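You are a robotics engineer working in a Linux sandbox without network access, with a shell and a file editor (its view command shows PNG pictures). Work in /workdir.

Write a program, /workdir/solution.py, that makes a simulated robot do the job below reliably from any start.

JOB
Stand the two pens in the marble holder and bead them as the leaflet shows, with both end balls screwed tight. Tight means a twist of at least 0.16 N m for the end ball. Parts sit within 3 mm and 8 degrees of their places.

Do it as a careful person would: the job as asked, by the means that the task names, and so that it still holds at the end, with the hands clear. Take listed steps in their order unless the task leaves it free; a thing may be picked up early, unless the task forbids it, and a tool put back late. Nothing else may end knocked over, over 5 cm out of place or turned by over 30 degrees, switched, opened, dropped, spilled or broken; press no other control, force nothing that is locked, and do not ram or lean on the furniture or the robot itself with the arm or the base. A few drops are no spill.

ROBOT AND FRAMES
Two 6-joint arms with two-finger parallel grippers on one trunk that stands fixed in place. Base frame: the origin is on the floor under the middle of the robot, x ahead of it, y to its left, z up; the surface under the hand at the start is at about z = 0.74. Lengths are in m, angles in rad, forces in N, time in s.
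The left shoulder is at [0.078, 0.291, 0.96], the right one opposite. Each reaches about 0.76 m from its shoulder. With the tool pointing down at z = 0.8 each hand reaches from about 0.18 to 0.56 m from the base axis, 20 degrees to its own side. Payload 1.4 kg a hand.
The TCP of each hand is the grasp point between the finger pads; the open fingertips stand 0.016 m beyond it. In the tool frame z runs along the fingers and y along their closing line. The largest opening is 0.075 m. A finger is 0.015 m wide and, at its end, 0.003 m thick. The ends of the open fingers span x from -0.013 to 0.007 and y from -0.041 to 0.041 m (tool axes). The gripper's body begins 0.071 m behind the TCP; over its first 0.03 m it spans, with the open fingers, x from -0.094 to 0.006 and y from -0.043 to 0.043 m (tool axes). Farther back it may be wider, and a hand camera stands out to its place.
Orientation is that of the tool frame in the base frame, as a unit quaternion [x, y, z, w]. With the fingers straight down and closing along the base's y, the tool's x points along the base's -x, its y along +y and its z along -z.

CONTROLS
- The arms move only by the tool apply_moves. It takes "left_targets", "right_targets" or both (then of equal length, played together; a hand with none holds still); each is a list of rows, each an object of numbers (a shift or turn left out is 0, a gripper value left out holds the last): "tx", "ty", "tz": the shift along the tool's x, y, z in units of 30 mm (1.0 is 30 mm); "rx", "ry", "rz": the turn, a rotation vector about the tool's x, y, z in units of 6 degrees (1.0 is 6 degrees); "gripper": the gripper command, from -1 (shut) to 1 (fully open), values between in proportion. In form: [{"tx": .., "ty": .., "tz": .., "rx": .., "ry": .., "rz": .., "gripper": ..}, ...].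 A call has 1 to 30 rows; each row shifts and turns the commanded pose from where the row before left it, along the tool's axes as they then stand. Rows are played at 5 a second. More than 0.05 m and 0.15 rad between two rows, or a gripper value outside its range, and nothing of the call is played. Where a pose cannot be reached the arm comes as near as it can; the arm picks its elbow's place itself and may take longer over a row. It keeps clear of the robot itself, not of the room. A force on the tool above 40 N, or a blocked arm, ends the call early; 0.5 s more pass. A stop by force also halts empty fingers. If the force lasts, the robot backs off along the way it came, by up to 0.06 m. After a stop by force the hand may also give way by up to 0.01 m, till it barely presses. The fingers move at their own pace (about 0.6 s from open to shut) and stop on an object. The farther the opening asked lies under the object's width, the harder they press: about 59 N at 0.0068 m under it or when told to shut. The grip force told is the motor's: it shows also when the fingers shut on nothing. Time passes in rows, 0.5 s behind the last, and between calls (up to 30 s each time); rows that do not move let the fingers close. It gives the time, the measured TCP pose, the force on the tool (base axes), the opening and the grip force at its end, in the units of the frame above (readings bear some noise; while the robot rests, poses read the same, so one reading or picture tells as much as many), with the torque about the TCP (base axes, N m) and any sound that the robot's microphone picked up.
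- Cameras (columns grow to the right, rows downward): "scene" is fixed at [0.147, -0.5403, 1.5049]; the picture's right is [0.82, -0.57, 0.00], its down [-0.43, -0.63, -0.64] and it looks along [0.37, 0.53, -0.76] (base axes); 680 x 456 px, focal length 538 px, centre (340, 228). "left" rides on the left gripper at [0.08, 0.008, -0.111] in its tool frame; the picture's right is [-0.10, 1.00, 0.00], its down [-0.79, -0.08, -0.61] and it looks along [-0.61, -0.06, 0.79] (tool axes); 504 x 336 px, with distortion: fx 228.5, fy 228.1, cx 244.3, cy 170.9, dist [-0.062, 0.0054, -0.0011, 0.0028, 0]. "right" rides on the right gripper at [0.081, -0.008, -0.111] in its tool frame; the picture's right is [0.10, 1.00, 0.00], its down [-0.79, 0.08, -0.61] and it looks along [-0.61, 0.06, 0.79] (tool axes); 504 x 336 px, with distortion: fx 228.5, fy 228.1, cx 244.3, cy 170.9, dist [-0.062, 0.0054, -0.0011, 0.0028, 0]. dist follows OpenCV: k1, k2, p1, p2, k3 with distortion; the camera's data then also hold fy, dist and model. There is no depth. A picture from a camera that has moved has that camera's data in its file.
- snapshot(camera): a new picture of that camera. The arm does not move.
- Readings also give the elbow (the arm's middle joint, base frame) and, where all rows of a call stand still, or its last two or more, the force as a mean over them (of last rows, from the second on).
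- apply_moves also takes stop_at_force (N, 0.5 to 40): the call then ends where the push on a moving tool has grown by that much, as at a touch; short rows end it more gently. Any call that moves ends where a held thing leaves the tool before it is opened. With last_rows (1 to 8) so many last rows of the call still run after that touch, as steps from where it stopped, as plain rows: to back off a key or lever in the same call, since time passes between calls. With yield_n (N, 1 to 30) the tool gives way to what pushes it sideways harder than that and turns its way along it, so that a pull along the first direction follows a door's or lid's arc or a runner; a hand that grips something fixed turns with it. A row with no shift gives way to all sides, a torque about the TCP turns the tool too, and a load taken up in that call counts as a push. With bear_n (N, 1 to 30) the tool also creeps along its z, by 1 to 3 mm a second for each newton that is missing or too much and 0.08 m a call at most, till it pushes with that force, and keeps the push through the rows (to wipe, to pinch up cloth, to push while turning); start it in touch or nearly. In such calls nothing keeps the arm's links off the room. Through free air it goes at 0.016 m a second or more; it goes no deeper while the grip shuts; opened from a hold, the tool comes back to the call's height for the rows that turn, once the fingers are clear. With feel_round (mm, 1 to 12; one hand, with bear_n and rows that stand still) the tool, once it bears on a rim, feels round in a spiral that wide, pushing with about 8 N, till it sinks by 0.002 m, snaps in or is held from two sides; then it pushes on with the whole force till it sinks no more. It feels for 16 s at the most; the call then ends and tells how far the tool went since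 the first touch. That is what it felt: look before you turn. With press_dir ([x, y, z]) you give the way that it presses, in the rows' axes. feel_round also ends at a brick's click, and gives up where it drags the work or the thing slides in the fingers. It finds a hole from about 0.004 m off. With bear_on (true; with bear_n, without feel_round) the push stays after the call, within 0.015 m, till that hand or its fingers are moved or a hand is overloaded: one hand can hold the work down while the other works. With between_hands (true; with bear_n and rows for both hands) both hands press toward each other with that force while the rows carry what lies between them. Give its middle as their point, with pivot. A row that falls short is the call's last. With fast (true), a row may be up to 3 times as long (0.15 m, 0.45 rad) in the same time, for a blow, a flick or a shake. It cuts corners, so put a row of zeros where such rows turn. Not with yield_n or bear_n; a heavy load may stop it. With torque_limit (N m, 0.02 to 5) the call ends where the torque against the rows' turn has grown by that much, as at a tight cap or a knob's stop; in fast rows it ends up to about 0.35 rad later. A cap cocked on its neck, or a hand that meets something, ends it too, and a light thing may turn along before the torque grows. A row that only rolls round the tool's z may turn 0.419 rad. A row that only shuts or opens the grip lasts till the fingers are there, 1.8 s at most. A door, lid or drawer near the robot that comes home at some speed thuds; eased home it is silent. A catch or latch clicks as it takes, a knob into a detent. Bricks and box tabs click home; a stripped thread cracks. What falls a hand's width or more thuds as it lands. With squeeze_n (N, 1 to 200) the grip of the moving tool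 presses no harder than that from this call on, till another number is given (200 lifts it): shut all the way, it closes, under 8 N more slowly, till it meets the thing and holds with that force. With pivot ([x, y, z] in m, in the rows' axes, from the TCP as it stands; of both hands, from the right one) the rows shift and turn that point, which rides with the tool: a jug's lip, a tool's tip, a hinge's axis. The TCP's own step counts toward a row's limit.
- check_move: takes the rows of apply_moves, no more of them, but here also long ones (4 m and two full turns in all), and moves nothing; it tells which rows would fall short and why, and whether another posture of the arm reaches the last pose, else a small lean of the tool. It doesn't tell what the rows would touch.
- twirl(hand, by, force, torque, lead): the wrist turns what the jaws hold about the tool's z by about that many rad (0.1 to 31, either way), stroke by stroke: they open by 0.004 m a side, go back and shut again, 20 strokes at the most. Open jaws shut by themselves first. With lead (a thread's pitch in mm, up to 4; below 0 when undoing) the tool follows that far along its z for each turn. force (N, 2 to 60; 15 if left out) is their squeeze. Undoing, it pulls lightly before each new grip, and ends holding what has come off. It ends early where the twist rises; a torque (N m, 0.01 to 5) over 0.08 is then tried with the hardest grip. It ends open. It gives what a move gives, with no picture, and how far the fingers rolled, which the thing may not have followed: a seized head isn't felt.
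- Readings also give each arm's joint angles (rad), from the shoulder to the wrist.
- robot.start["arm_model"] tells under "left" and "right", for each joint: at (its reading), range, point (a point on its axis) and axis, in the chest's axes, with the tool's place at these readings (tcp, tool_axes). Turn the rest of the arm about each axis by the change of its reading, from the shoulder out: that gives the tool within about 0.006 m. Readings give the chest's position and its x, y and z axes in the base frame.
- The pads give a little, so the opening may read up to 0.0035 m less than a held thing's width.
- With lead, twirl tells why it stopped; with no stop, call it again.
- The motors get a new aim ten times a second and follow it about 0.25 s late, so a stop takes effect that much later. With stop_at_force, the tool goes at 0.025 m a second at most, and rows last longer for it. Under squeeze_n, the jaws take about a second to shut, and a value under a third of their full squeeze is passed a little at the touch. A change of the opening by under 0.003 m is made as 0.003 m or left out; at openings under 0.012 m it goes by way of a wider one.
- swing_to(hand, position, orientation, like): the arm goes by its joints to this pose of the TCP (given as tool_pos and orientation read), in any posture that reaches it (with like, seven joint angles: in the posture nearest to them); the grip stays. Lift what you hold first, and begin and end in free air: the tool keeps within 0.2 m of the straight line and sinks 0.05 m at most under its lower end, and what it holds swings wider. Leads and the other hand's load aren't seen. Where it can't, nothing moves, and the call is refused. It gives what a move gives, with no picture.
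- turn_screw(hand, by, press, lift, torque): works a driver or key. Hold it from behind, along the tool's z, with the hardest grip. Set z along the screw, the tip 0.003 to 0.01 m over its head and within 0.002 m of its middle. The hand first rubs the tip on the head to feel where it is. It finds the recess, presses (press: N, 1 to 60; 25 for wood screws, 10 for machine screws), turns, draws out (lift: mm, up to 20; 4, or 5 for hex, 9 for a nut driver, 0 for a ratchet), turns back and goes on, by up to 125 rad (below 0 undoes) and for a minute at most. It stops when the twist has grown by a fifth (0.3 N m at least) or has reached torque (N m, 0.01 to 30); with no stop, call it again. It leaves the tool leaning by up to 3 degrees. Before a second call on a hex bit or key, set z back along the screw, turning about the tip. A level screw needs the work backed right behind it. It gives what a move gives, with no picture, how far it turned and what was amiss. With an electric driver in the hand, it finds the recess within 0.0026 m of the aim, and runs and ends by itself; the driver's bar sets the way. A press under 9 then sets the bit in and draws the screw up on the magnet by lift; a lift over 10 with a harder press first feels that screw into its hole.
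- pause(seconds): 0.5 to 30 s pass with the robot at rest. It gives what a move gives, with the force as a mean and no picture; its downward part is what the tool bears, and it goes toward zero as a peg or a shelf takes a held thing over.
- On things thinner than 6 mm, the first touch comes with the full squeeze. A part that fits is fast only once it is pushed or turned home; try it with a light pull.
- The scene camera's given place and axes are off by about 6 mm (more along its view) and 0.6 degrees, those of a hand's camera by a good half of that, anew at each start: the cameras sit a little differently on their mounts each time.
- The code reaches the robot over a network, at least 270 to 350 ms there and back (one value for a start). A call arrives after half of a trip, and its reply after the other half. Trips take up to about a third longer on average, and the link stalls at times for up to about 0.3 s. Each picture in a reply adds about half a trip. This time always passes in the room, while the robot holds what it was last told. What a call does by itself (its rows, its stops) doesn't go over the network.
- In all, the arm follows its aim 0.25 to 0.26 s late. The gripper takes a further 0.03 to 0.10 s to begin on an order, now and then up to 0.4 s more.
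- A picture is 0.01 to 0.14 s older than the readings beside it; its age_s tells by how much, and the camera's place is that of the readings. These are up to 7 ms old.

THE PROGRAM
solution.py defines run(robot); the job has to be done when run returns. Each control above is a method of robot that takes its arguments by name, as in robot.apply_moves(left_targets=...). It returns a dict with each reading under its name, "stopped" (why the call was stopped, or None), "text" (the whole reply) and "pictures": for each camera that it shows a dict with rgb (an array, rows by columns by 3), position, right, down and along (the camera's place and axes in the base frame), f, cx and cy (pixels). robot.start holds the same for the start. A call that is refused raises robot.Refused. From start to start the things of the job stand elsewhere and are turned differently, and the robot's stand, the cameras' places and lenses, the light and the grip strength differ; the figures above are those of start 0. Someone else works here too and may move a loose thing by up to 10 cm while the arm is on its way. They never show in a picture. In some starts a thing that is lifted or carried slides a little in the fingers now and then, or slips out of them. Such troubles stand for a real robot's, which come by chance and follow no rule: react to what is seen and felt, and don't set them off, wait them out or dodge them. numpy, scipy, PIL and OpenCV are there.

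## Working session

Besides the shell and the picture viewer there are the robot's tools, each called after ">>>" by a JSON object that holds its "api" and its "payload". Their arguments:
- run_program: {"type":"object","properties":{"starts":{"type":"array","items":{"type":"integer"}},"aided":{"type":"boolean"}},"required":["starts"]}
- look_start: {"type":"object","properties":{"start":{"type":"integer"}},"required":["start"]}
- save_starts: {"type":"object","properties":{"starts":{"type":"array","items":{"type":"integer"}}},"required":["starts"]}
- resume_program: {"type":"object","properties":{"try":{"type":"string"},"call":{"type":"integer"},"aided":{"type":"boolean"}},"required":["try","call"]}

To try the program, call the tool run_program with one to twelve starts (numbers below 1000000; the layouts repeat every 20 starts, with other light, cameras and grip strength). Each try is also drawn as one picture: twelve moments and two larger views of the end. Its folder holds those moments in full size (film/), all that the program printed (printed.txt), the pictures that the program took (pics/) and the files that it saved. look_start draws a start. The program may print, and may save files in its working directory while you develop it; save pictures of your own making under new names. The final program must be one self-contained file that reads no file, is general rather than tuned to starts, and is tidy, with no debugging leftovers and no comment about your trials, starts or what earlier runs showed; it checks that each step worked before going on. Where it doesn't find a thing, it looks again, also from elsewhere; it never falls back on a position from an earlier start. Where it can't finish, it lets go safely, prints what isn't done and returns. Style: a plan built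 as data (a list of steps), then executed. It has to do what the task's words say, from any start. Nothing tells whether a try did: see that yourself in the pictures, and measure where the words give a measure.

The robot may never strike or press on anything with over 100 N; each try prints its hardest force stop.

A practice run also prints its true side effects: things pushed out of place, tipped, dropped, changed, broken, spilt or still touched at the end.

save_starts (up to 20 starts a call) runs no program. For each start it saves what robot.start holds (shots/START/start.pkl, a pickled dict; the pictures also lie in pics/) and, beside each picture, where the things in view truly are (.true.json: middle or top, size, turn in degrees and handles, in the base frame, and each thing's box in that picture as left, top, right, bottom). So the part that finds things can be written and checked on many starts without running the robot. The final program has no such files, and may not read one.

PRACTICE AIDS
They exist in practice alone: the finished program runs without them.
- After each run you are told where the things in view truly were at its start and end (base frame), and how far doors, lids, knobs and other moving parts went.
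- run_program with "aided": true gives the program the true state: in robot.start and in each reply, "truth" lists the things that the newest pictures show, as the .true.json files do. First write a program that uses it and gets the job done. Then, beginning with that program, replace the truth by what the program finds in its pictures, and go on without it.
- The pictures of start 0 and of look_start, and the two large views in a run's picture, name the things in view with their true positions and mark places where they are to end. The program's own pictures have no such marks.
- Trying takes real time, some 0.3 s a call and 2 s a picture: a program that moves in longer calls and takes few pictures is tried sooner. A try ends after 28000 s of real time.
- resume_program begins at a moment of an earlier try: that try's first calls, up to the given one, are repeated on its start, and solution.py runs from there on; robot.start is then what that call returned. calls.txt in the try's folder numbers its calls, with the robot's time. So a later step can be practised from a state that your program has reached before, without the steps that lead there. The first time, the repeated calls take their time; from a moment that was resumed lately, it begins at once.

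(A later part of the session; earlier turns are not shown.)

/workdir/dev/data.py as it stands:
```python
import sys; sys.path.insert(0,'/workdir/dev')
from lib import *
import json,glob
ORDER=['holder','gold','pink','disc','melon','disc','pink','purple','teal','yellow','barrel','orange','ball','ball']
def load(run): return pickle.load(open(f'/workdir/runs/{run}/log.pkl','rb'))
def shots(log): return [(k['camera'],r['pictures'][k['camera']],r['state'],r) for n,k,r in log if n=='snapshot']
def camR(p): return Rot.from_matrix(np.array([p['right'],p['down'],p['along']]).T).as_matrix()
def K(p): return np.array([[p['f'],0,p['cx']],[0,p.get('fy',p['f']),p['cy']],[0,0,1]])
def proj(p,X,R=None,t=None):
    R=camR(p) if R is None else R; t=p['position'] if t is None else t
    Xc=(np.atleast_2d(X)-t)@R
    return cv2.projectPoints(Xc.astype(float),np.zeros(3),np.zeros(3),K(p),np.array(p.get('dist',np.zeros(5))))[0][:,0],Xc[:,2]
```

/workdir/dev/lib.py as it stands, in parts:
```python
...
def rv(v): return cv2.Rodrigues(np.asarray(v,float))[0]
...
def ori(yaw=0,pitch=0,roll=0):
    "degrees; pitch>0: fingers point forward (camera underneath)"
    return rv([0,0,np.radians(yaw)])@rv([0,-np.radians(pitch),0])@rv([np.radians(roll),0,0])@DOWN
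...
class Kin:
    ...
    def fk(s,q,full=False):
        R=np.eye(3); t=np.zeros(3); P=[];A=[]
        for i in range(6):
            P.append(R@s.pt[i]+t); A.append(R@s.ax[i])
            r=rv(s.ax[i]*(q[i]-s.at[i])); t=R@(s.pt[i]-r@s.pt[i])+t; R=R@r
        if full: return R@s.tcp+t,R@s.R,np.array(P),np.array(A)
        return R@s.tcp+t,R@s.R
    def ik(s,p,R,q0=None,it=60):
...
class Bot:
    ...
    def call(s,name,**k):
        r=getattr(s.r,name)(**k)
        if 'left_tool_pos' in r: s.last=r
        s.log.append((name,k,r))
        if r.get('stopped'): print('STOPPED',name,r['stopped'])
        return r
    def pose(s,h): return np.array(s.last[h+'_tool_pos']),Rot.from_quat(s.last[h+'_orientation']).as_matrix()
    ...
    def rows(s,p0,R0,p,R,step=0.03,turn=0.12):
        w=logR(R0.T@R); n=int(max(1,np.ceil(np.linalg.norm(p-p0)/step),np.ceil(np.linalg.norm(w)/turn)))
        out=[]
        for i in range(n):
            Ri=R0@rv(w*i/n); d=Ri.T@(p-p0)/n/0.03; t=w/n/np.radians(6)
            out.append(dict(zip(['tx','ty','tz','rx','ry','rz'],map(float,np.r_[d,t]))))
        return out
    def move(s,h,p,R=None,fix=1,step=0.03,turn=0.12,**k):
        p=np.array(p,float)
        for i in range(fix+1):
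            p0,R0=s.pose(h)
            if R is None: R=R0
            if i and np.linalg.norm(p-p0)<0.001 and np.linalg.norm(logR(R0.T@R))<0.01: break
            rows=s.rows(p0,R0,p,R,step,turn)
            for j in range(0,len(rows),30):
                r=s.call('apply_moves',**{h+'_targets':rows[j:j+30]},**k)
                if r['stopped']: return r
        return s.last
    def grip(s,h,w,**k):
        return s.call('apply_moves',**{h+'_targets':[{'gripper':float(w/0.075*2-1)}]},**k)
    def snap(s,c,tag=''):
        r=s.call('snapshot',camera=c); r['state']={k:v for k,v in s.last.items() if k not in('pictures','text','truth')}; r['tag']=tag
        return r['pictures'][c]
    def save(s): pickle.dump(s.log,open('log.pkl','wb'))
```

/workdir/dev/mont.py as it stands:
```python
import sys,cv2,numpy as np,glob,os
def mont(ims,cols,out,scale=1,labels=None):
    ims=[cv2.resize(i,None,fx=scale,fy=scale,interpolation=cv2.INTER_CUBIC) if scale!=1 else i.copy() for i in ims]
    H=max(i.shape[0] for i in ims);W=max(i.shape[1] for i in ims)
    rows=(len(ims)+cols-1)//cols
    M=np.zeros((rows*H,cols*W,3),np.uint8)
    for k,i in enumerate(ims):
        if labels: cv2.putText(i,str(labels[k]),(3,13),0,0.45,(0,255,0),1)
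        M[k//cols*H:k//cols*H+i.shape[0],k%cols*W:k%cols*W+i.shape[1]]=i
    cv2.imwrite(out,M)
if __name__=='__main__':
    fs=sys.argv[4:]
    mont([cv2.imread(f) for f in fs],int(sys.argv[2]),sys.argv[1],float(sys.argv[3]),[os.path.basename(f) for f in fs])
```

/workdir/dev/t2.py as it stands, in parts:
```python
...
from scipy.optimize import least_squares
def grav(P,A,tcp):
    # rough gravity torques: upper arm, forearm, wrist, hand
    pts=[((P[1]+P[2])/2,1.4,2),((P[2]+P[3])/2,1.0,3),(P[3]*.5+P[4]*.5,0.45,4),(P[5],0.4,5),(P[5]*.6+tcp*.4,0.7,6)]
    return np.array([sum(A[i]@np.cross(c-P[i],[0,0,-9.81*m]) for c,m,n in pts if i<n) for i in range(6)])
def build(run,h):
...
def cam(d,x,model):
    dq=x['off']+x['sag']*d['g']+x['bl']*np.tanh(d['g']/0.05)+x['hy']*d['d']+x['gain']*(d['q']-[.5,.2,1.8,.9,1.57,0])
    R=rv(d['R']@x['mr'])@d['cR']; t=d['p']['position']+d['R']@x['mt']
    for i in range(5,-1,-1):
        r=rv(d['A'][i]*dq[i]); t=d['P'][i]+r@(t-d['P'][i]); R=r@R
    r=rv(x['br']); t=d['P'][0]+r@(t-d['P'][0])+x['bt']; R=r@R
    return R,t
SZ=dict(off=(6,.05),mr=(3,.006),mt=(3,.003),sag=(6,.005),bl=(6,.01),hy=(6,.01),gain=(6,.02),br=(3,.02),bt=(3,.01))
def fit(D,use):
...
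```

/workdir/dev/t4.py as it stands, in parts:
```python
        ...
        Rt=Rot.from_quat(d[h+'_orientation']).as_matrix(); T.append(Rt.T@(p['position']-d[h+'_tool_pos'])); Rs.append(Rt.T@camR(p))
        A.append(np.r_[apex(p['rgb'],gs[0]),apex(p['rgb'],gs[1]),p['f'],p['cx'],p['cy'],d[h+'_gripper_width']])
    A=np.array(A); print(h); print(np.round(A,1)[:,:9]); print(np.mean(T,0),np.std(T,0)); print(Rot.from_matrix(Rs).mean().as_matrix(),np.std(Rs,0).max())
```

```bash
cd /workdir/dev; cat > cal0.py <<'EOF'
from t2 import *
for run,s in (('004_start0',0),('004_start7',7),('004_start14',14)):
    out={'start':{k:v for k,v in load(run)[0][2].items() if k!='pictures'}}
    for h in('right','left'):
        x,rms,med=fit(build(run,h),['off','mr','mt','br','bt']); out[h]=x; print(run,h,rms,{k:np.round(np.degrees(x[k]) if k not in('mt','bt') else x[k]*1e3,1).tolist() for k in ['off','mr','mt','br','bt']})
    pickle.dump(out,open(f'/workdir/dev/cal_{s}.pkl','wb'))
EOF
python3 cal0.py; cat > xb.py <<'EOF'
from lib import *
CR={'right':np.array([[0.0971,-0.7873,-0.6089],[0.9953,0.0768,0.0594],[0,-0.6118,0.791]]),'left':np.array([[-0.0971,-0.7873,-0.6089],[0.9953,-0.0768,-0.0594],[0,-0.6118,0.791]])}
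CT={'right':np.array([0.0804,-0.008,-0.1113]),'left':np.array([0.0804,0.008,-0.1113])}
def true_of(kin,x,q,t,R):
    _,_,P,A=kin.fk(q,True)
    for i in range(5,-1,-1):
        r=rv(A[i]*x['off'][i]); t=P[i]+r@(t-P[i]); R=r@R
    r=rv(x['br']); return P[0]+r@(t-P[0])+x['bt'],r@R
class XBot(Bot):
    def __init__(s,robot,start):
        Bot.__init__(s,robot); s.cal=pickle.load(open(f'/workdir/dev/cal_{start}.pkl','rb'))
        s.kin={h:Kin(s.cal['start'],h) for h in('left','right')}
    def true(s,h): return true_of(s.kin[h],s.cal[h],s.q(h),*s.pose(h))
    def read_for(s,h,p,R,q0=None):
        pp,RR=np.array(p,float),R; q=s.q(h) if q0 is None else q0
        for _ in range(4):
            q,e=s.kin[h].ik(pp,RR,q); t,T=true_of(s.kin[h],s.cal[h],q,pp,RR); pp=pp+p-t; RR=R@T.T@RR
        return pp,RR,q,e
    def go(s,h,p,R=None,**k):
        if R is None: R=s.true(h)[1]
        pp,RR,q,e=s.read_for(h,np.array(p,float),R)
        if e>1e-3: print('UNREACHABLE',h,p,q,e)
        return s.move(h,pp,RR,**k)
    def goj(s,h,p,R,fix=1):
        pp,RR,q,e=s.read_for(h,np.array(p,float),R); q0=s.q(h)
        if e>1e-3: print('UNREACHABLE',h,p,q,e)
        n=int(np.abs(q-q0).max()/0.06)+1; rows=[]; a=s.kin[h].fk(q0)
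        for i in range(1,n+1):
            c=s.kin[h].fk(q0+(q-q0)*i/n); rows+=s.rows(*a,*c,0.045,0.14); a=c
        for j in range(0,len(rows),30): s.call('apply_moves',**{h+'_targets':rows[j:j+30]})
        if fix: s.move(h,pp,RR,fix=fix-1)
    def truth(s,i):
        t=s.call('snapshot',camera='scene')['truth'][i]; return t
    def rep(s,h,tag=''):
        p,R=s.true(h); print(tag,h,'t=%.1f'%s.last['clock'],p,'z',R[:,2],'F',s.last[h+'_wrist_force'],'T',s.last[h+'_wrist_torque'],'w',s.last[h+'_gripper_width'],s.last[h+'_grasp_force'],s.last.get('sound',''))
def extra(r): return ' | '.join(l for l in r['text'].split('\n') if not l.startswith(('left_','right_','chest','clock')))
EOF
cd ..; cat > solution.py <<'EOF'
import sys; sys.path.insert(0,'/workdir/dev')
from xb import *
def run(robot):
    b=XBot(robot,0)
    try:
        b.goj('left',[0.3,0.25,0.95],ori(-60,20))
        b.goj('right',[0.3,-0.05,0.88],ori(0))
        b.grip('right',0.02)
        b.goj('left',[0.30,0.03,0.87],ori(-90,45)); b.snap('left'); b.rep('left'); b.rep('right')
        b.goj('left',[0.33,0.03,0.87],ori(-90,45)); b.snap('left')
        b.goj('left',[0.30,0.08,0.87],ori(-90,45)); b.snap('left')
        b.goj('right',[0.3,-0.05,0.88],ori(45)); b.snap('left')
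        b.goj('right',[0.3,-0.05,0.88],ori(90)); b.snap('left')
        b.goj('left',[0.30,0.2,0.9],ori(-90,45)); b.snap('left')
        b.goj('right',[0.3,-0.05,0.88],ori(0)); b.snap('left')
    finally: b.save()
EOF
```

```text
004_start0 right 0.6225366651204981 {'off': [-0.4, 0.6, -0.1, -1.0, -2.1, -1.7], 'mr': [0.1, -0.1, 0.0], 'mt': [-2.5, -2.8, -1.9], 'br': [-0.6, -0.4, -0.1], 'bt': [-3.9, -1.3, -1.1]}
004_start0 left 0.6086497240706894 {'off': [0.3, 1.0, -0.1, -0.6, 1.6, 3.8], 'mr': [0.1, 0.2, -0.0], 'mt': [0.2, -1.5, -6.2], 'br': [-0.2, -1.0, -0.0], 'bt': [-2.7, -0.7, -7.2]}
004_start7 right 0.6039242557202154 {'off': [0.3, 0.6, 0.4, 2.6, 0.8, -0.8], 'mr': [-0.5, -0.3, 0.0], 'mt': [2.4, -2.4, -13.4], 'br': [-0.6, -1.1, 0.0], 'bt': [12.2, 3.6, -9.8]}
004_start7 left 0.4559942153239251 {'off': [0.0, 0.7, -1.6, -0.3, 1.4, 1.6], 'mr': [-0.0, -0.2, -0.0], 'mt': [-4.4, -1.1, -3.3], 'br': [0.1, -0.6, -0.0], 'bt': [-9.8, -1.3, -11.5]}
004_start14 right 0.4746267146636766 {'off': [-0.2, 0.8, 0.5, -3.4, -1.4, 1.5], 'mr': [0.0, -0.5, -0.0], 'mt': [6.0, 1.0, -14.1], 'br': [-0.2, -0.7, -0.0], 'bt': [-11.1, -2.2, 0.5]}
004_start14 left 0.6031882361857028 {'off': [0.5, 0.6, -0.5, 2.1, 2.2, 0.9], 'mr': [0.1, -0.1, -0.1], 'mt': [-2.0, 2.1, -8.6], 'br': [0.0, -0.6, -0.1], 'bt': [6.2, -2.3, -8.9]}
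```

>>> {"api": "run_program", "payload": {"starts": [0], "aided": true}}

```text
start 0: the program ran to its end; ended at 42 s after 26 calls; force stops 0; side effects: none; picture: runs/005_start0/film.png
truly, at the start (base frame, m): marble pen holder middle [0.501, -0.004, 0.768], turned 142.0 degrees; beadable pen middle [0.332, -0.058, 0.758], turned -176.0 degrees; round bead middle [0.315, -0.286, 0.748], turned -178.0 degrees; disc bead middle [0.437, 0.17, 0.759], turned -95.0 degrees; melon bead middle [0.517, -0.283, 0.748], turned -86.0 degrees; disc bead middle [0.365, -0.192, 0.759], turned -90.0 degrees; round bead middle [0.452, 0.245, 0.748], turned 104.0 degrees; beadable pen middle [0.385, -0.055, 0.758], turned 4.0 degrees; round bead middle [0.337, 0.236, 0.748], turned -97.0 degrees; hexagon bead middle [0.4, -0.298, 0.748], turned -143.0 degrees; barrel bead middle [0.465, 0.107, 0.758], turned 9.0 degrees; hexagon bead middle [0.278, -0.036, 0.748], turned -119.0 degrees; end ball middle [0.301, 0.231, 0.749], turned 146.0 degrees; end ball middle [0.464, -0.127, 0.749], turned -136.0 degrees; pen rest middle [0.357, -0.028, 0.747], turned -87.0 degrees; spare bead middle [0.373, 0.119, 0.763], turned -95.0 degrees
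truly, at the end (base frame, m): marble pen holder middle [0.501, -0.004, 0.768], turned 142.0 degrees; beadable pen middle [0.332, -0.058, 0.758], turned -176.0 degrees; round bead middle [0.315, -0.286, 0.748], turned -178.0 degrees; disc bead middle [0.437, 0.17, 0.759], turned -95.0 degrees; melon bead middle [0.517, -0.283, 0.748], turned -86.0 degrees; disc bead middle [0.365, -0.192, 0.759], turned -90.0 degrees; round bead middle [0.452, 0.245, 0.748], turned 104.0 degrees; beadable pen middle [0.385, -0.055, 0.758], turned 4.0 degrees; round bead middle [0.337, 0.236, 0.748], turned -97.0 degrees; hexagon bead middle [0.4, -0.298, 0.748], turned -143.0 degrees; barrel bead middle [0.465, 0.107, 0.758], turned 9.0 degrees; hexagon bead middle [0.278, -0.036, 0.748], turned -119.0 degrees; end ball middle [0.301, 0.231, 0.749], turned 146.0 degrees; end ball middle [0.464, -0.127, 0.749], turned -136.0 degrees; pen rest middle [0.357, -0.028, 0.747], turned -87.0 degrees; spare bead middle [0.373, 0.119, 0.763], turned -95.0 degrees
 left t=15.2 [0.2995 0.0296 0.8704] z [ 0.0014 -0.7078 -0.7064] F [3.4, -1.2, 0.2] T [0.06, 0.03, 0.0] w 0.075 0.2 
 right t=15.2 [ 0.3009 -0.0498  0.8795] z [-0.0011  0.0011 -1.    ] F [-0.3, -0.1, -0.1] T [0.02, 0.03, 0.02] w 0.0201 0.2
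```

```bash
cd /workdir; R=$(ls -d runs/* | tail -1); F=($(ls $R/pics/*left.png)); python3 dev/mont.py tmp/a.png 3 1 ${F[@]:1:9} $R/film/05*.png
```

```text
(no output)
```

View /workdir/tmp/a.png

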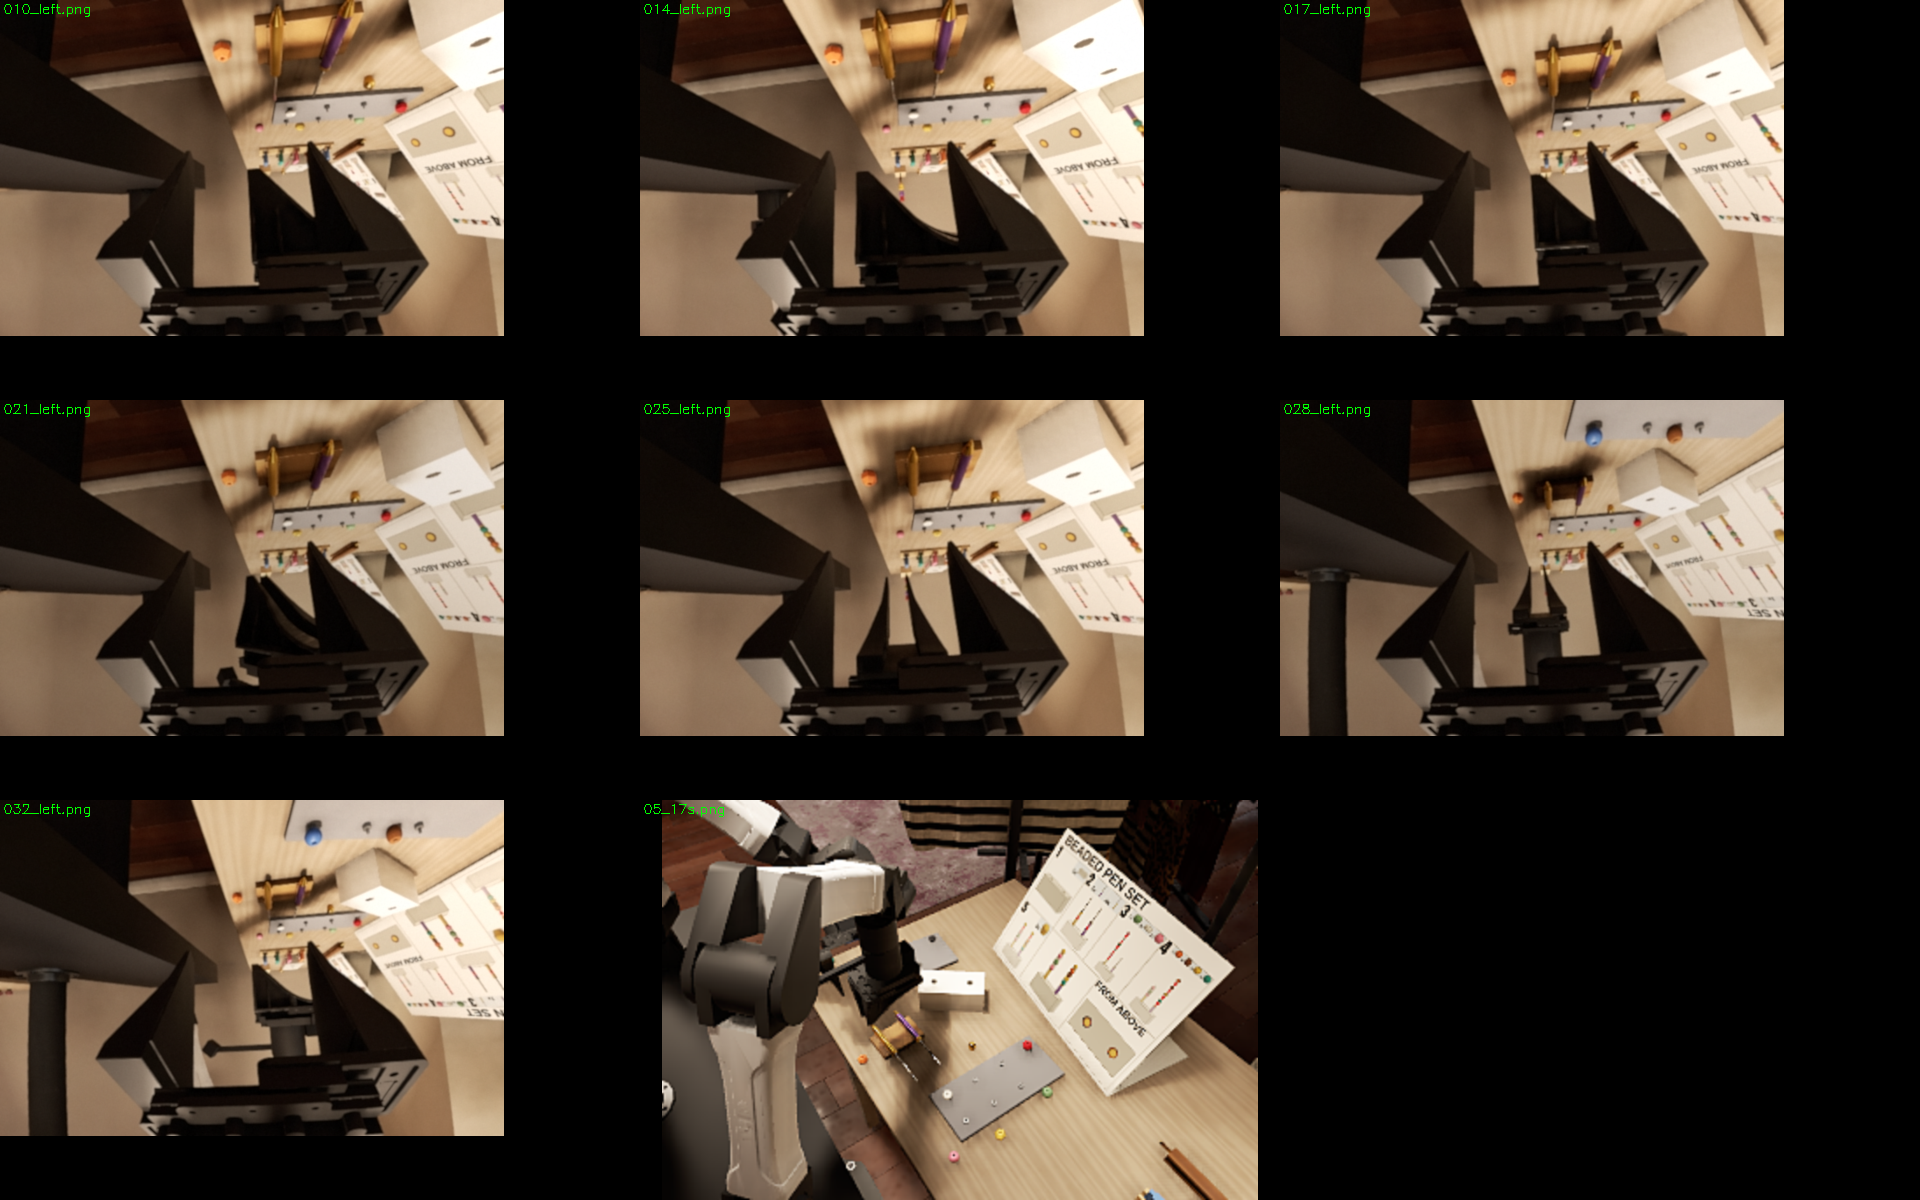

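```bash
cd /workdir/dev; cat > t5.py <<'EOF'
from data import *
from xb import *
log=load('005_start0'); S=shots(log); cal=pickle.load(open('cal_0.pkl','rb')); kin={h:Kin(cal['start'],h) for h in('left','right')}
def tool(st,h): return true_of(kin[h],cal[h],np.array(st[h+'_joint angles'])[J],np.array(st[h+'_tool_pos']),Rot.from_quat(st[h+'_orientation']).as_matrix())
out=[]
for k,ax,off in((1,0,0.012),(4,1,0.004),(6,0,0.0)):
    c,p,st,r=S[k]; t,R=tool(st,'left'); cR=R@rv(cal['left']['mr'])@Rot.from_matrix(CR['left']).as_matrix(); ct=t+R@(CT['left']+cal['left']['mt'])
    t2,R2=tool(st,'right'); s=4 if k!=6 else 2.4
    a,z=np.meshgrid((np.arange(520)-(400 if k==1 else 260))/s/1e3,(np.arange(520)-(400 if k!=6 else 460))/s/1e3)
    P=np.zeros((520,520,3)); P[...,ax]=a; P[...,2]=z; P[...,1-ax]=off
    uv,_=proj(p,P.reshape(-1,3)@R2.T+t2,cR,ct); uv=uv.reshape(520,520,2).astype(np.float32)
    im=cv2.remap(p['rgb'][:,:,::-1],uv[...,0],uv[...,1],cv2.INTER_CUBIC); im=(255*(im/255.)**0.55).astype(np.uint8)
    for v in range(-200,200,20):
        x=int(v*s+(400 if k==1 else 260)); y=int(v*s+(400 if k!=6 else 460)); col=(0,0,255) if v==0 else (0,160,0)
        cv2.line(im,(x,0),(x,519),col,1); cv2.line(im,(0,y),(519,y),col,1)
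    out.append(im)
cv2.imwrite('/workdir/tmp/a.png',np.hstack(out))
EOF
python3 t5.py
```

```text
(no output)
```

View /workdir/tmp/a.png

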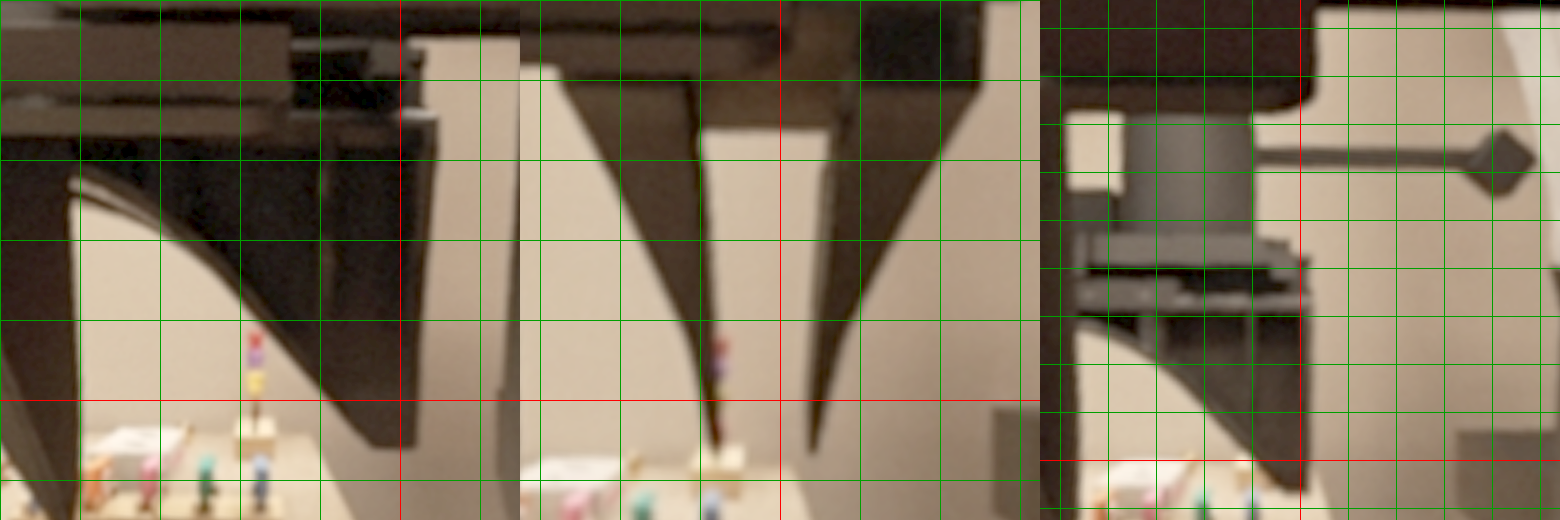

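```bash
cd /workdir/dev; cat > tips.py <<'EOF'
from data import *
from xb import CR,CT
from scipy import ndimage as ndi
def tips(pics):
    g=np.array([p['rgb'].astype(np.float32).mean(2) for p in pics]); out=[]
    comp=np.sort(g,0)[-max(1,len(g)//4):].mean(0)
    for x0 in(160,282):
        c=cv2.resize(comp[115:175,x0:x0+50],None,fx=8,fy=8,interpolation=cv2.INTER_CUBIC)
        lo=np.percentile(c,5); hi=np.percentile(c,70)
        l,n=ndi.label(c<(lo+hi)/2); k=np.bincount(l[-1][l[-1]>0]).argmax(); ys,xs=np.nonzero(l==k)
        top=ys.min(); s=ys<top+20
        out.append([(xs[s].mean()+.5)/8-.5+x0,top/8-.5+115])
    return np.array(out)
APEX=np.array([[0.005,-0.039,0.016],[0.005,0.039,0.016]])
if __name__=='__main__':
  for run in['004_start0','004_start7','004_start14']:
    S=shots(load(run))
    for h in('right','left'):
        P=[p for c,p,st,r in S if c==h]
        print(run,h,tips(P).ravel(),tips(P[:6]).ravel(),tips(P[6:12]).ravel(),'nom',proj(P[0],APEX,CR[h],CT[h])[0].ravel())
EOF
python3 tips.py
```

```text
004_start0 right [187.8667 135.625  312.2009 145.75  ] [187.8754 135.625  312.1089 145.75  ] [187.9738 135.625  312.2998 145.875 ] nom [184.5051 138.1663 304.5072 148.1882]
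004_start0 left [187.4694 150.375  310.1511 140.875 ] [187.6675 150.375  310.3654 140.875 ] [187.101  150.75   310.1582 140.75  ] nom [184.3734 148.2556 304.3886 138.069 ]
004_start7 right [186.1399 136.5    303.2046 146.25  ] [186.1055 136.625  303.2471 146.25  ] [186.2621 136.25   303.1649 146.25  ] nom [184.5051 138.1663 304.5072 148.1882]
004_start7 left [183.1263 146.25   309.0065 134.5   ] [183.1189 146.125  309.1112 134.625 ] [183.1273 146.375  309.0235 134.375 ] nom [184.3734 148.2556 304.3886 138.069 ]
004_start14 right [183.6737 137.125  299.3884 146.75  ] [183.5455 137.125  299.3787 146.75  ] [183.6391 137.375  299.5074 146.625 ] nom [184.5051 138.1663 304.5072 148.1882]
004_start14 left [180.8514 144.625  301.9628 134.625 ] [180.8792 144.625  301.9392 134.5   ] [180.9042 144.5    302.0639 134.75  ] nom [184.3734 148.2556 304.3886 138.069 ]
```

```bash
cd /workdir/dev; cat > t6.py <<'EOF'
from tips import *
from scipy.optimize import least_squares
S=shots(load('003_start0'))
def ap(p,u):
    x0=int(u[0])-12; c=cv2.resize(p['rgb'].astype(np.float32).mean(2)[125:165,x0:x0+24],None,fx=8,fy=8,interpolation=cv2.INTER_CUBIC)
    lo=np.percentile(c,5); hi=np.percentile(c,70)
    l,n=ndi.label(c<(lo+hi)/2); k=np.bincount(l[-1][l[-1]>0]).argmax(); ys,xs=np.nonzero(l==k); top=ys.min(); s=ys<top+20
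    return [(xs[s].mean()+.5)/8-.5+x0,top/8-.5+125]
O=[(0.075,tips([p for c,p,st,r in S[:15]]))]
for c,p,st,r in S[15:18]:
    w=st['right_gripper_width']; u=proj(p,np.array([[.005,-w/2-.0015,.016],[.005,w/2+.0015,.016]]),CR['right'],CT['right'])[0]+[5,-2]
    O.append((w,np.array([ap(p,u[0]),ap(p,u[1])]))); print(O[-1])
def res(x): return np.concatenate([(proj(p,np.array([[.005,-w/2-x[3],.016],[.005,w/2+x[3],.016]]),CR['right'],CT['right']+x[:3])[0]-U).ravel() for w,U in O])
s=least_squares(res,np.zeros(4),x_scale=1e-3); print(s.x*1e3,s.fun)
EOF
python3 t6.py
```

```text
(0.0499, array([[208.0917, 137.    ],
       [292.884 , 144.125 ]]))
(0.0301, array([[224.1343, 138.125 ],
       [277.3219, 142.875 ]]))
(0.018, array([[233.8596, 139.125 ],
       [267.8293, 142.    ]]))
[-4.0724 -3.089   3.1905  1.6543] [-0.0046 -0.2645  0.0155 -0.0006  0.0341  0.0132 -0.0583  0.0523 -0.0195  0.2065  0.04   -0.0388 -0.0083  0.017   0.0001  0.0168]
```

```bash
cd /workdir/dev; cat > cal0.py <<'EOF'
from t2 import *
import t2
from tips import tips
from xb import CR,CT
APEX=np.array([[0.005,-0.03915,0.016],[0.005,0.03915,0.016]])
def fit2(D,use,h,U):
    def un(v):
        x={k:np.zeros(n) for k,(n,s) in SZ.items()}; j=0
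        for k in use: n,s=SZ[k]; x[k]=v[j:j+n]*s; j+=n
        return x
    def res(v):
        x=un(v); return np.r_[np.concatenate([(proj(d['p'],d['X'],*cam(d,x,use))[0]-d['U']).ravel() for d in D]),10*(proj(D[0]['p'],APEX,rv(x['mr'])@CR[h],CT[h]+x['mt'])[0]-U).ravel(),v*0.4]
    n=sum(SZ[k][0] for k in use)
    s=least_squares(res,np.zeros(n)); s=least_squares(res,s.x,loss='soft_l1',f_scale=0.7)
    return un(s.x),np.sqrt(np.mean(s.fun[:-n-4]**2)),np.median(np.abs(s.fun[:-n-4]))
for run,s in (('004_start0',0),('004_start7',7),('004_start14',14)):
    out={'start':{k:v for k,v in load(run)[0][2].items() if k!='pictures'}}; S=shots(load(run))
    for h in('right','left'):
        U=tips([p for c,p,st,r in S if c==h]); D=build(run,h)
        for use in (['off','mr','mt','br','bt','sag'],['off','mr','mt','br','bt','gain'],['off','mr','mt','br','bt']):
            x,rms,med=fit2(D,use,h,U); out[h]=x; print(run[-2:],h[0],'%.2f %.2f'%(rms,med),*[k+str(np.round(np.degrees(x[k]) if k not in('mt','bt') else x[k]*1e3,1 if k!='sag' else 2).tolist()) for k in use])
    pickle.dump(out,open(f'/workdir/dev/cal_{s}.pkl','wb'))
EOF
python3 cal0.py
```

```text
t0 r 0.61 0.39 off[-0.4, 0.7, -1.0, -1.5, -2.1, -1.9] mr[0.1, 0.3, 0.3] mt[-4.6, -2.5, 2.7] br[-0.3, -0.8, -0.1] bt[-6.0, -2.1, 3.5] sag[0.0, 0.02, 0.22, 0.29, 1.01, -0.09]
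t0 r 0.60 0.38 off[-0.3, 0.7, -1.0, 0.2, -2.1, -1.9] mr[0.1, 0.2, 0.2] mt[-4.4, -2.7, 2.9] br[-0.4, -1.0, -0.1] bt[-5.5, -2.2, -3.2] gain[0.1, 0.2, -0.1, -0.9, -0.8, 0.0]
t0 r 0.70 0.45 off[-0.3, 0.5, 0.4, -1.6, -2.2, -1.8] mr[0.1, 0.1, 0.2] mt[-3.0, -2.5, 1.2] br[-0.7, -0.3, -0.1] bt[-4.3, -2.0, 3.8]
t0 l 0.55 0.35 off[0.4, 0.2, 0.2, -1.5, 1.5, 3.4] mr[-0.2, 0.4, -0.5] mt[-0.6, -4.0, 2.4] br[-0.6, -1.2, -0.1] bt[-2.2, 0.5, 0.9] sag[0.0, 0.05, 0.13, 0.67, 1.79, -0.1]
t0 l 0.54 0.34 off[0.4, 0.9, -1.0, 0.6, 1.6, 3.5] mr[0.0, 0.1, -0.4] mt[0.2, -3.3, 2.9] br[-0.4, -1.3, -0.1] bt[-4.5, 1.4, -5.8] gain[-0.4, -0.2, -0.4, -1.2, -1.5, -0.0]
t0 l 0.80 0.44 off[0.3, 0.8, 1.0, -1.7, 1.5, 3.6] mr[0.2, 0.0, -0.3] mt[1.6, -3.2, 0.9] br[-0.0, -0.7, -0.1] bt[-1.5, 1.0, 4.0]
t7 r 0.60 0.40 off[0.3, 1.1, -0.1, 1.9, 0.7, -0.8] mr[-0.2, 0.2, -0.1] mt[0.8, -0.7, -4.7] br[0.1, -1.6, 0.0] bt[11.2, 0.9, -0.4] sag[0.0, 0.01, 0.15, 0.76, 2.1, -0.04]
t7 r 0.60 0.35 off[0.3, 1.5, -1.6, 4.4, 0.6, -0.7] mr[-0.3, -0.2, -0.1] mt[1.7, -1.0, -4.1] br[-0.1, -1.6, 0.0] bt[9.0, 0.0, -8.7] gain[-0.4, -0.6, -0.4, -1.4, -1.6, -0.0]
t7 r 0.93 0.54 off[0.1, 0.1, 0.8, 2.3, 0.7, -0.8] mr[-0.5, -0.4, -0.3] mt[2.9, -2.2, -5.4] br[-0.8, -0.8, 0.0] bt[11.7, 3.9, -1.8]
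t7 l 0.43 0.26 off[0.1, 0.3, -0.8, -1.1, 1.4, 1.9] mr[-0.2, 0.1, 0.4] mt[-4.8, -1.5, 4.3] br[-0.3, -1.0, -0.0] bt[-9.0, -0.6, -2.9] sag[0.0, 0.05, 0.06, 0.45, 1.9, -0.03]
t7 l 0.47 0.27 off[0.2, 0.5, -2.0, 0.8, 1.5, 2.0] mr[-0.2, -0.2, 0.4] mt[-4.2, -1.4, 4.7] br[-0.2, -0.8, -0.0] bt[-9.0, -0.3, -9.1] gain[-0.1, 0.2, -0.1, -0.9, -1.2, -0.0]
t7 l 0.67 0.42 off[-0.1, -0.4, -1.8, 0.3, 1.3, 2.0] mr[-0.0, -0.3, 0.5] mt[-3.3, -0.5, 3.5] br[0.6, 0.1, 0.0] bt[-10.1, -1.3, -7.4]
14 r 0.57 0.36 off[-0.1, -1.5, 2.5, -3.8, -1.3, 1.6] mr[0.0, 0.3, 0.1] mt[1.9, 1.9, -6.4] br[0.1, -0.5, -0.0] bt[-9.4, -3.5, 6.2] sag[0.0, 0.1, -0.14, 0.92, 2.72, -0.13]
14 r 0.51 0.30 off[-0.1, -0.2, -1.0, -1.0, -1.3, 1.6] mr[-0.0, -0.1, 0.0] mt[3.0, 1.8, -5.7] br[0.1, -0.5, -0.0] bt[-11.7, -4.2, -2.5] gain[-0.2, 0.5, -0.1, -1.3, -1.9, -0.0]
14 r 0.72 0.43 off[-0.2, 0.7, 1.6, -4.3, -1.7, 1.4] mr[0.2, -0.0, 0.1] mt[4.6, 1.7, -9.1] br[0.1, -0.9, -0.0] bt[-9.6, -3.1, 8.3]
14 l 0.53 0.36 off[0.5, -0.2, -0.1, 1.9, 2.1, 0.6] mr[-0.1, 0.1, -0.3] mt[-2.6, 1.1, -0.8] br[-0.3, -0.6, -0.1] bt[6.2, -1.5, -2.8] sag[0.0, 0.06, -0.01, 0.82, 1.78, -0.02]
14 l 0.55 0.37 off[0.4, 0.2, -1.6, 4.0, 2.1, 0.7] mr[0.0, -0.1, -0.2] mt[-2.2, 1.5, -0.5] br[-0.2, -0.9, -0.1] bt[6.1, -1.6, -9.8] gain[-0.0, 0.0, -0.3, -1.3, -1.1, -0.1]
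14 l 0.79 0.47 off[0.5, 0.0, 0.1, 1.8, 2.1, 1.0] mr[0.2, -0.4, -0.0] mt[-0.1, 1.7, -2.7] br[0.2, -0.2, -0.1] bt[8.5, -1.9, -1.5]
```

```bash
cd /workdir/dev; sed -i "s/for use in (\['off','mr','mt','br','bt','sag'\],.*/for use in (['off','mr','mt','br','bt','sag','gain'],):/" cal0.py; python3 cal0.py >/dev/null; python3 - <<'EOF'
s=open('xb.py').read()
s=s.replace("""    _,_,P,A=kin.fk(q,True)
    for i in range(5,-1,-1):
        r=rv(A[i]*x['off'][i]);""","""    tcp,_,P,A=kin.fk(q,True); dq=x['off']+x['sag']*grav(P,A,tcp)+x['gain']*(q-[.5,.2,1.8,.9,1.57,0])
    for i in range(5,-1,-1):
        r=rv(A[i]*dq[i]);""")
s=s.replace("def true_of","""def grav(P,A,tcp):
    pts=[((P[1]+P[2])/2,1.4,2),((P[2]+P[3])/2,1.0,3),(P[3]*.5+P[4]*.5,0.45,4),(P[5],0.4,5),(P[5]*.6+tcp*.4,0.7,6)]
    return np.array([sum(A[i]@np.cross(c-P[i],[0,0,-9.81*m]) for c,m,n in pts if i<n) for i in range(6)])
def true_of""")
s=s.replace("    def truth(s,i):\n        t=s.call('snapshot',camera='scene')['truth'][i]; return t","""    def truth(s,*I):
        T=s.last['truth']; print('   truth',*[(T[i]['centre'],T[i]['yaw'],T[i]['tilt']) for i in I]); return [np.array(T[i]['centre']) for i in I]""")
open('xb.py','w').write(s)
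EOF
cd ..; cat > solution.py <<'EOF'
import sys; sys.path.insert(0,'/workdir/dev')
from xb import *
Z=np.array([0,0,1.])
def run(robot):
    b=XBot(robot,0)
    try:
        b.goj('right',[0.3,-0.25,0.9],ori(45,20))
        h='left'; b.grip(h,0.03)
        yaw=4; u=np.array([-np.sin(np.radians(yaw)),np.cos(np.radians(yaw)),0])
        g=np.array([0.332,-0.058,0.758])-u*0.004+u*0.0  # pen centre is 8 mm past the collar
        g=g+u*0.0
        R=ori(yaw-90,-20)
        P=np.array([0.332,-0.058,0.758])-u*0.004
        tip=lambda pt:pt-R[:,2]*0.009
        b.goj(h,tip(P)+Z*0.05,R); b.snap(h); b.rep(h,'above')
        b.go(h,tip(P),R,step=0.01); b.snap(h); b.rep(h,'at')
        b.snap('right')
        r=b.grip(h,0); b.rep(h,'shut'); b.snap(h); print(extra(r)); b.truth(0,1)
        b.go(h,tip(P)+Z*0.05,R,step=0.01); b.snap(h); b.rep(h,'up'); b.truth(0,1)
        b.goj(h,[0.35,0.05,0.95],ori(-60,20))
        a=np.radians(142); hole=np.array([0.501,-0.004,0.796])+0.035*np.array([np.cos(a),np.sin(a),0])
        b.goj(h,hole+Z*0.12,ori(-30,70)); b.snap(h); b.rep(h,'over'); b.truth(0,1)
        b.goj('right',[0.42,-0.08,0.85],ori(50,45)); b.snap('right')
    finally: b.save()
EOF
```

```text
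(no output)
```

>>> {"api": "run_program", "payload": {"starts": [0], "aided": true}}

```text
start 0: the program ran to its end; ended at 40 s after 23 calls; force stops 0; side effects: none; picture: runs/006_start0/film.png
truly, at the start (base frame, m): marble pen holder middle [0.501, -0.004, 0.768], turned 142.0 degrees; beadable pen middle [0.332, -0.058, 0.758], turned -176.0 degrees; round bead middle [0.315, -0.286, 0.748], turned -178.0 degrees; disc bead middle [0.437, 0.17, 0.759], turned -95.0 degrees; melon bead middle [0.517, -0.283, 0.748], turned -86.0 degrees; disc bead middle [0.365, -0.192, 0.759], turned -90.0 degrees; round bead middle [0.452, 0.245, 0.748], turned 104.0 degrees; beadable pen middle [0.385, -0.055, 0.758], turned 4.0 degrees; round bead middle [0.337, 0.236, 0.748], turned -97.0 degrees; hexagon bead middle [0.4, -0.298, 0.748], turned -143.0 degrees; barrel bead middle [0.465, 0.107, 0.758], turned 9.0 degrees; hexagon bead middle [0.278, -0.036, 0.748], turned -119.0 degrees; end ball middle [0.301, 0.231, 0.749], turned 146.0 degrees; end ball middle [0.464, -0.127, 0.749], turned -136.0 degrees; pen rest middle [0.357, -0.028, 0.747], turned -87.0 degrees; spare bead middle [0.373, 0.119, 0.763], turned -95.0 degrees
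truly, at the end (base frame, m): marble pen holder middle [0.501, -0.004, 0.768], turned 142.0 degrees; beadable pen middle [0.332, -0.058, 0.758], turned -176.0 degrees; round bead middle [0.315, -0.286, 0.748], turned -178.0 degrees; disc bead middle [0.437, 0.17, 0.759], turned -95.0 degrees; melon bead middle [0.517, -0.283, 0.748], turned -86.0 degrees; disc bead middle [0.365, -0.192, 0.759], turned -90.0 degrees; round bead middle [0.452, 0.245, 0.748], turned 104.0 degrees; beadable pen middle [0.385, -0.055, 0.758], turned 4.0 degrees; round bead middle [0.337, 0.236, 0.748], turned -97.0 degrees; hexagon bead middle [0.4, -0.298, 0.748], turned -143.0 degrees; barrel bead middle [0.465, 0.107, 0.758], turned 9.0 degrees; hexagon bead middle [0.278, -0.036, 0.748], turned -119.0 degrees; end ball middle [0.301, 0.231, 0.749], turned 146.0 degrees; end ball middle [0.464, -0.127, 0.749], turned -136.0 degrees; pen rest middle [0.357, -0.028, 0.747], turned -87.0 degrees; bead board middle [0.455, -0.22, 0.751], turned -90.0 degrees
UNREACHABLE left [ 0.3325 -0.0651  0.8165] [ 1.0197  1.3249  0.4349  1.4263  1.7102 -0.5199] 0.08890289070141959
above left t=13.8 [ 0.3515 -0.0745  0.8138] z [ 0.1203  0.1246 -0.9849] F [2.6, -3.3, -0.6] T [0.0, -0.01, 0.01] w 0.0301 0.0 
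UNREACHABLE left [ 0.3325 -0.0651  0.7665] [ 1.0208  1.4109  0.468   1.3982  1.704  -0.5178] 0.0581138178508383
at left t=16.4 [ 0.3515 -0.0745  0.8139] z [ 0.1203  0.1246 -0.9849] F [2.4, -2.5, 0.4] T [0.01, -0.01, 0.02] w 0.0301 0.1 
shut left t=18.4 [ 0.3517 -0.0747  0.8139] z [ 0.1246  0.1207 -0.9848] F [3.0, -2.6, -0.5] T [0.03, 0.04, 0.05] w 0.0 45.4 
left joints allow a turn about the tool's z of: [0.0, -2.618]
   truth ([0.501, -0.004, 0.768], 142.0, 0) ([0.332, -0.058, 0.758], -176.0, 90)
UNREACHABLE left [ 0.3325 -0.0651  0.8165] [ 1.0198  1.3004  0.494   1.3978  1.7098 -0.5199] 0.08019259891396575
up left t=20.9 [ 0.3517 -0.0747  0.814 ] z [ 0.1246  0.1205 -0.9849] F [3.2, -2.6, 0.1] T [0.04, 0.02, 0.05] w 0.0 45.2 
   truth ([0.501, -0.004, 0.768], 142.0, 0) ([0.332, -0.058, 0.758], -176.0, 90)
over left t=34.2 [0.4744 0.0175 0.9171] z [ 0.8169 -0.4682 -0.3368] F [-0.3, -0.3, 1.4] T [0.03, 0.02, -0.01] w 0.0 45.1 
   truth ([0.501, -0.004, 0.768], 142.0, 0) ([0.332, -0.058, 0.758], -176.0, 90)
```

```bash
cd /workdir; R=$(ls -d runs/* | tail -1); F=($(ls $R/pics/*.png)); python3 dev/mont.py tmp/a.png 3 1 ${F[@]:3:9}
```

```text
(no output)
```

View /workdir/tmp/a.png

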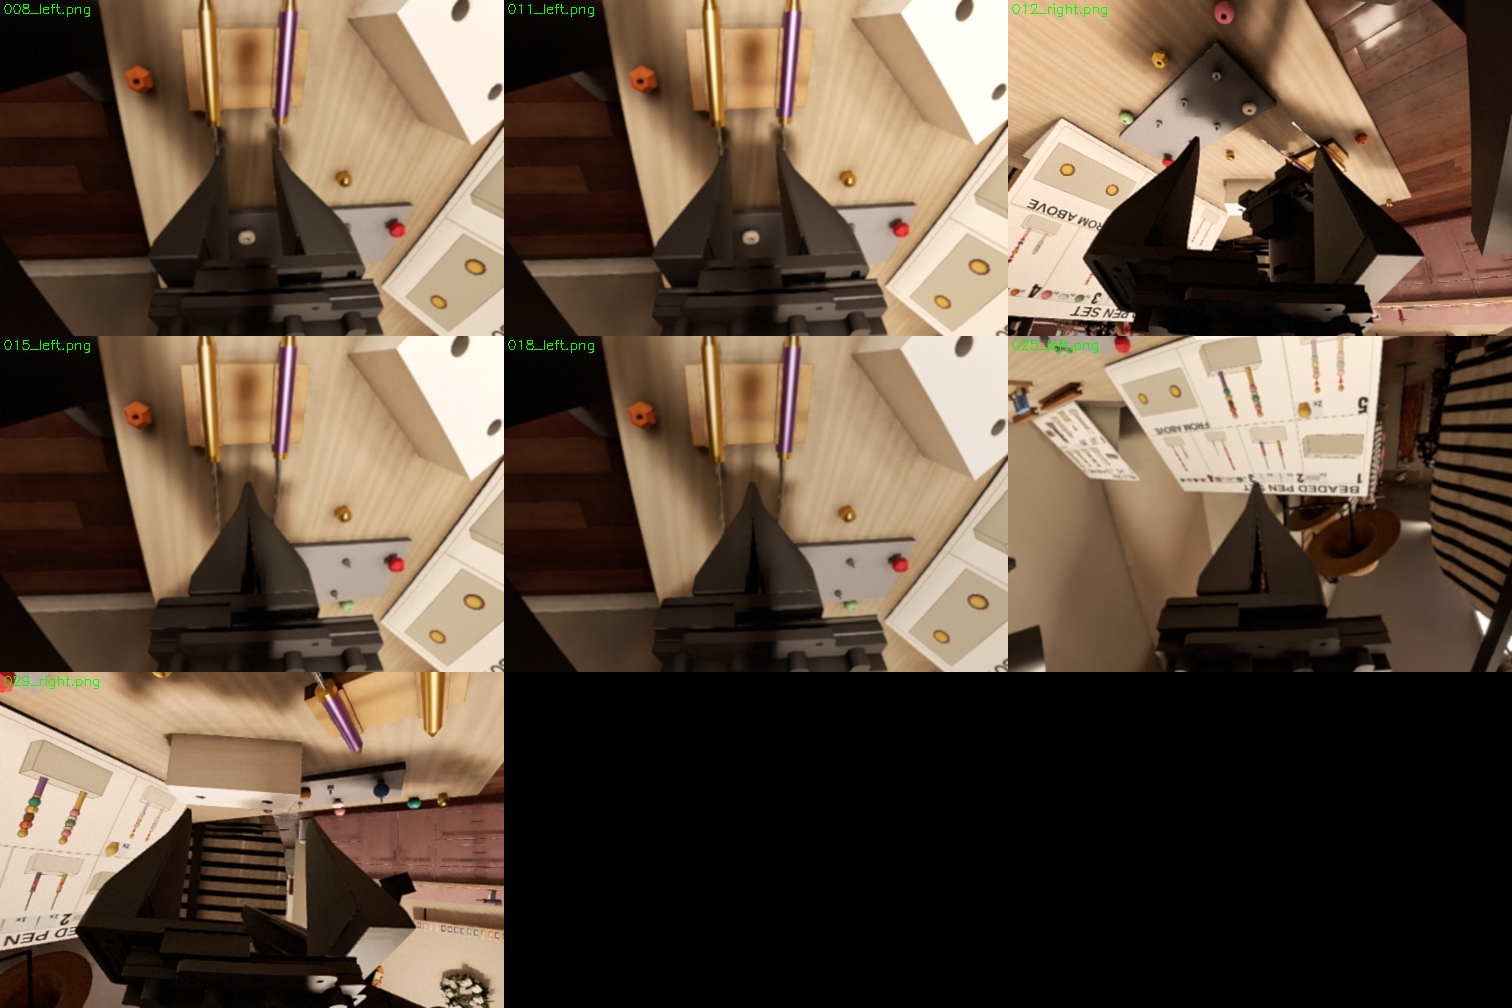

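```bash
cd /workdir/dev; cat > aik.py <<'EOF'
from lib import *
import json
LO=np.array([-2.583,-1.536,0.035,-1.536,0.035,-2.059]); HI=np.array([3.019,2.059,3.054,1.536,3.107,2.059])
def ik(h,p,R):
    sg=1 if h=='right' else -1
    p=np.asarray(p,float); x,z=R[...,:,0],R[...,:,2]
    w=p-0.0443*x-0.1662*z-[0.06,-sg*0.3,0.96]
    az=np.arctan2(w[...,1],w[...,0]); c,s=np.cos(az),np.sin(az)
    loc=lambda v:(v[...,0]*c+v[...,1]*s,v[...,1]*c-v[...,0]*s,v[...,2])
    zr,zn,zz=loc(z); phi=np.arctan2(zr,zz)%(2*np.pi)
    q5=np.pi/2-sg*np.arcsin(np.clip(zn,-1,1))*-1
    r=np.hypot(w[...,0],w[...,1])-0.02-0.074*np.sin(phi); hh=w[...,2]-0.074*np.cos(phi)
    d2=r*r+hh*hh; ce=(d2-0.264**2-0.2523**2)/(2*0.264*0.2523); e=np.arccos(np.clip(ce,-1,1))
    q2=np.arctan2(r,hh)-np.arctan2(0.2523*np.sin(e),0.264+0.2523*np.cos(e)); q3=e+0.24; q4=phi-q2-q3
    along=lambda v:loc(v)[0]*np.cos(phi)-loc(v)[2]*np.sin(phi)
    q6=sg*np.arctan2(along(R[...,:,1]),along(x))
    q=np.stack([sg*az,q2,q3,q4,q5,q6],-1)
    m=np.minimum(np.minimum(q-LO,HI-q).min(-1),e-0.25)
    return q,np.where(ce>1,-1,m)
def layout(s):
    T=json.load(open(f'/workdir/shots/{s}/pics/000_scene.true.json'))['things']; return T
if __name__=='__main__':
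    st=pickle.load(open('/workdir/shots/0/start.pkl','rb')); rng=np.random.default_rng(0)
    for h in('left','right'):
        k=Kin(st,h)
        for i in range(3):
            q=k.at+rng.uniform(-.4,.4,6); p,R=k.fk(q); print(h,ik(h,p,R)[0]-q)
EOF
python3 aik.py
```

```text
left [-0.0009  0.0007 -0.0012  0.0004 -0.4917 -1.5353]
left [-0.0002  0.0007 -0.0002 -0.0006 -0.4967 -0.0797]
left [-0.0008  0.0008 -0.0007 -0.0002 -0.572  -0.9411]
right [-0.0006  0.0005 -0.0013  0.0006 -0.2673 -1.7727]
right [-0.0008  0.0004 -0.0002 -0.0005 -0.2922 -1.7777]
right [-0.0004  0.0008 -0.001   0.0002 -0.0352 -1.2335]
```

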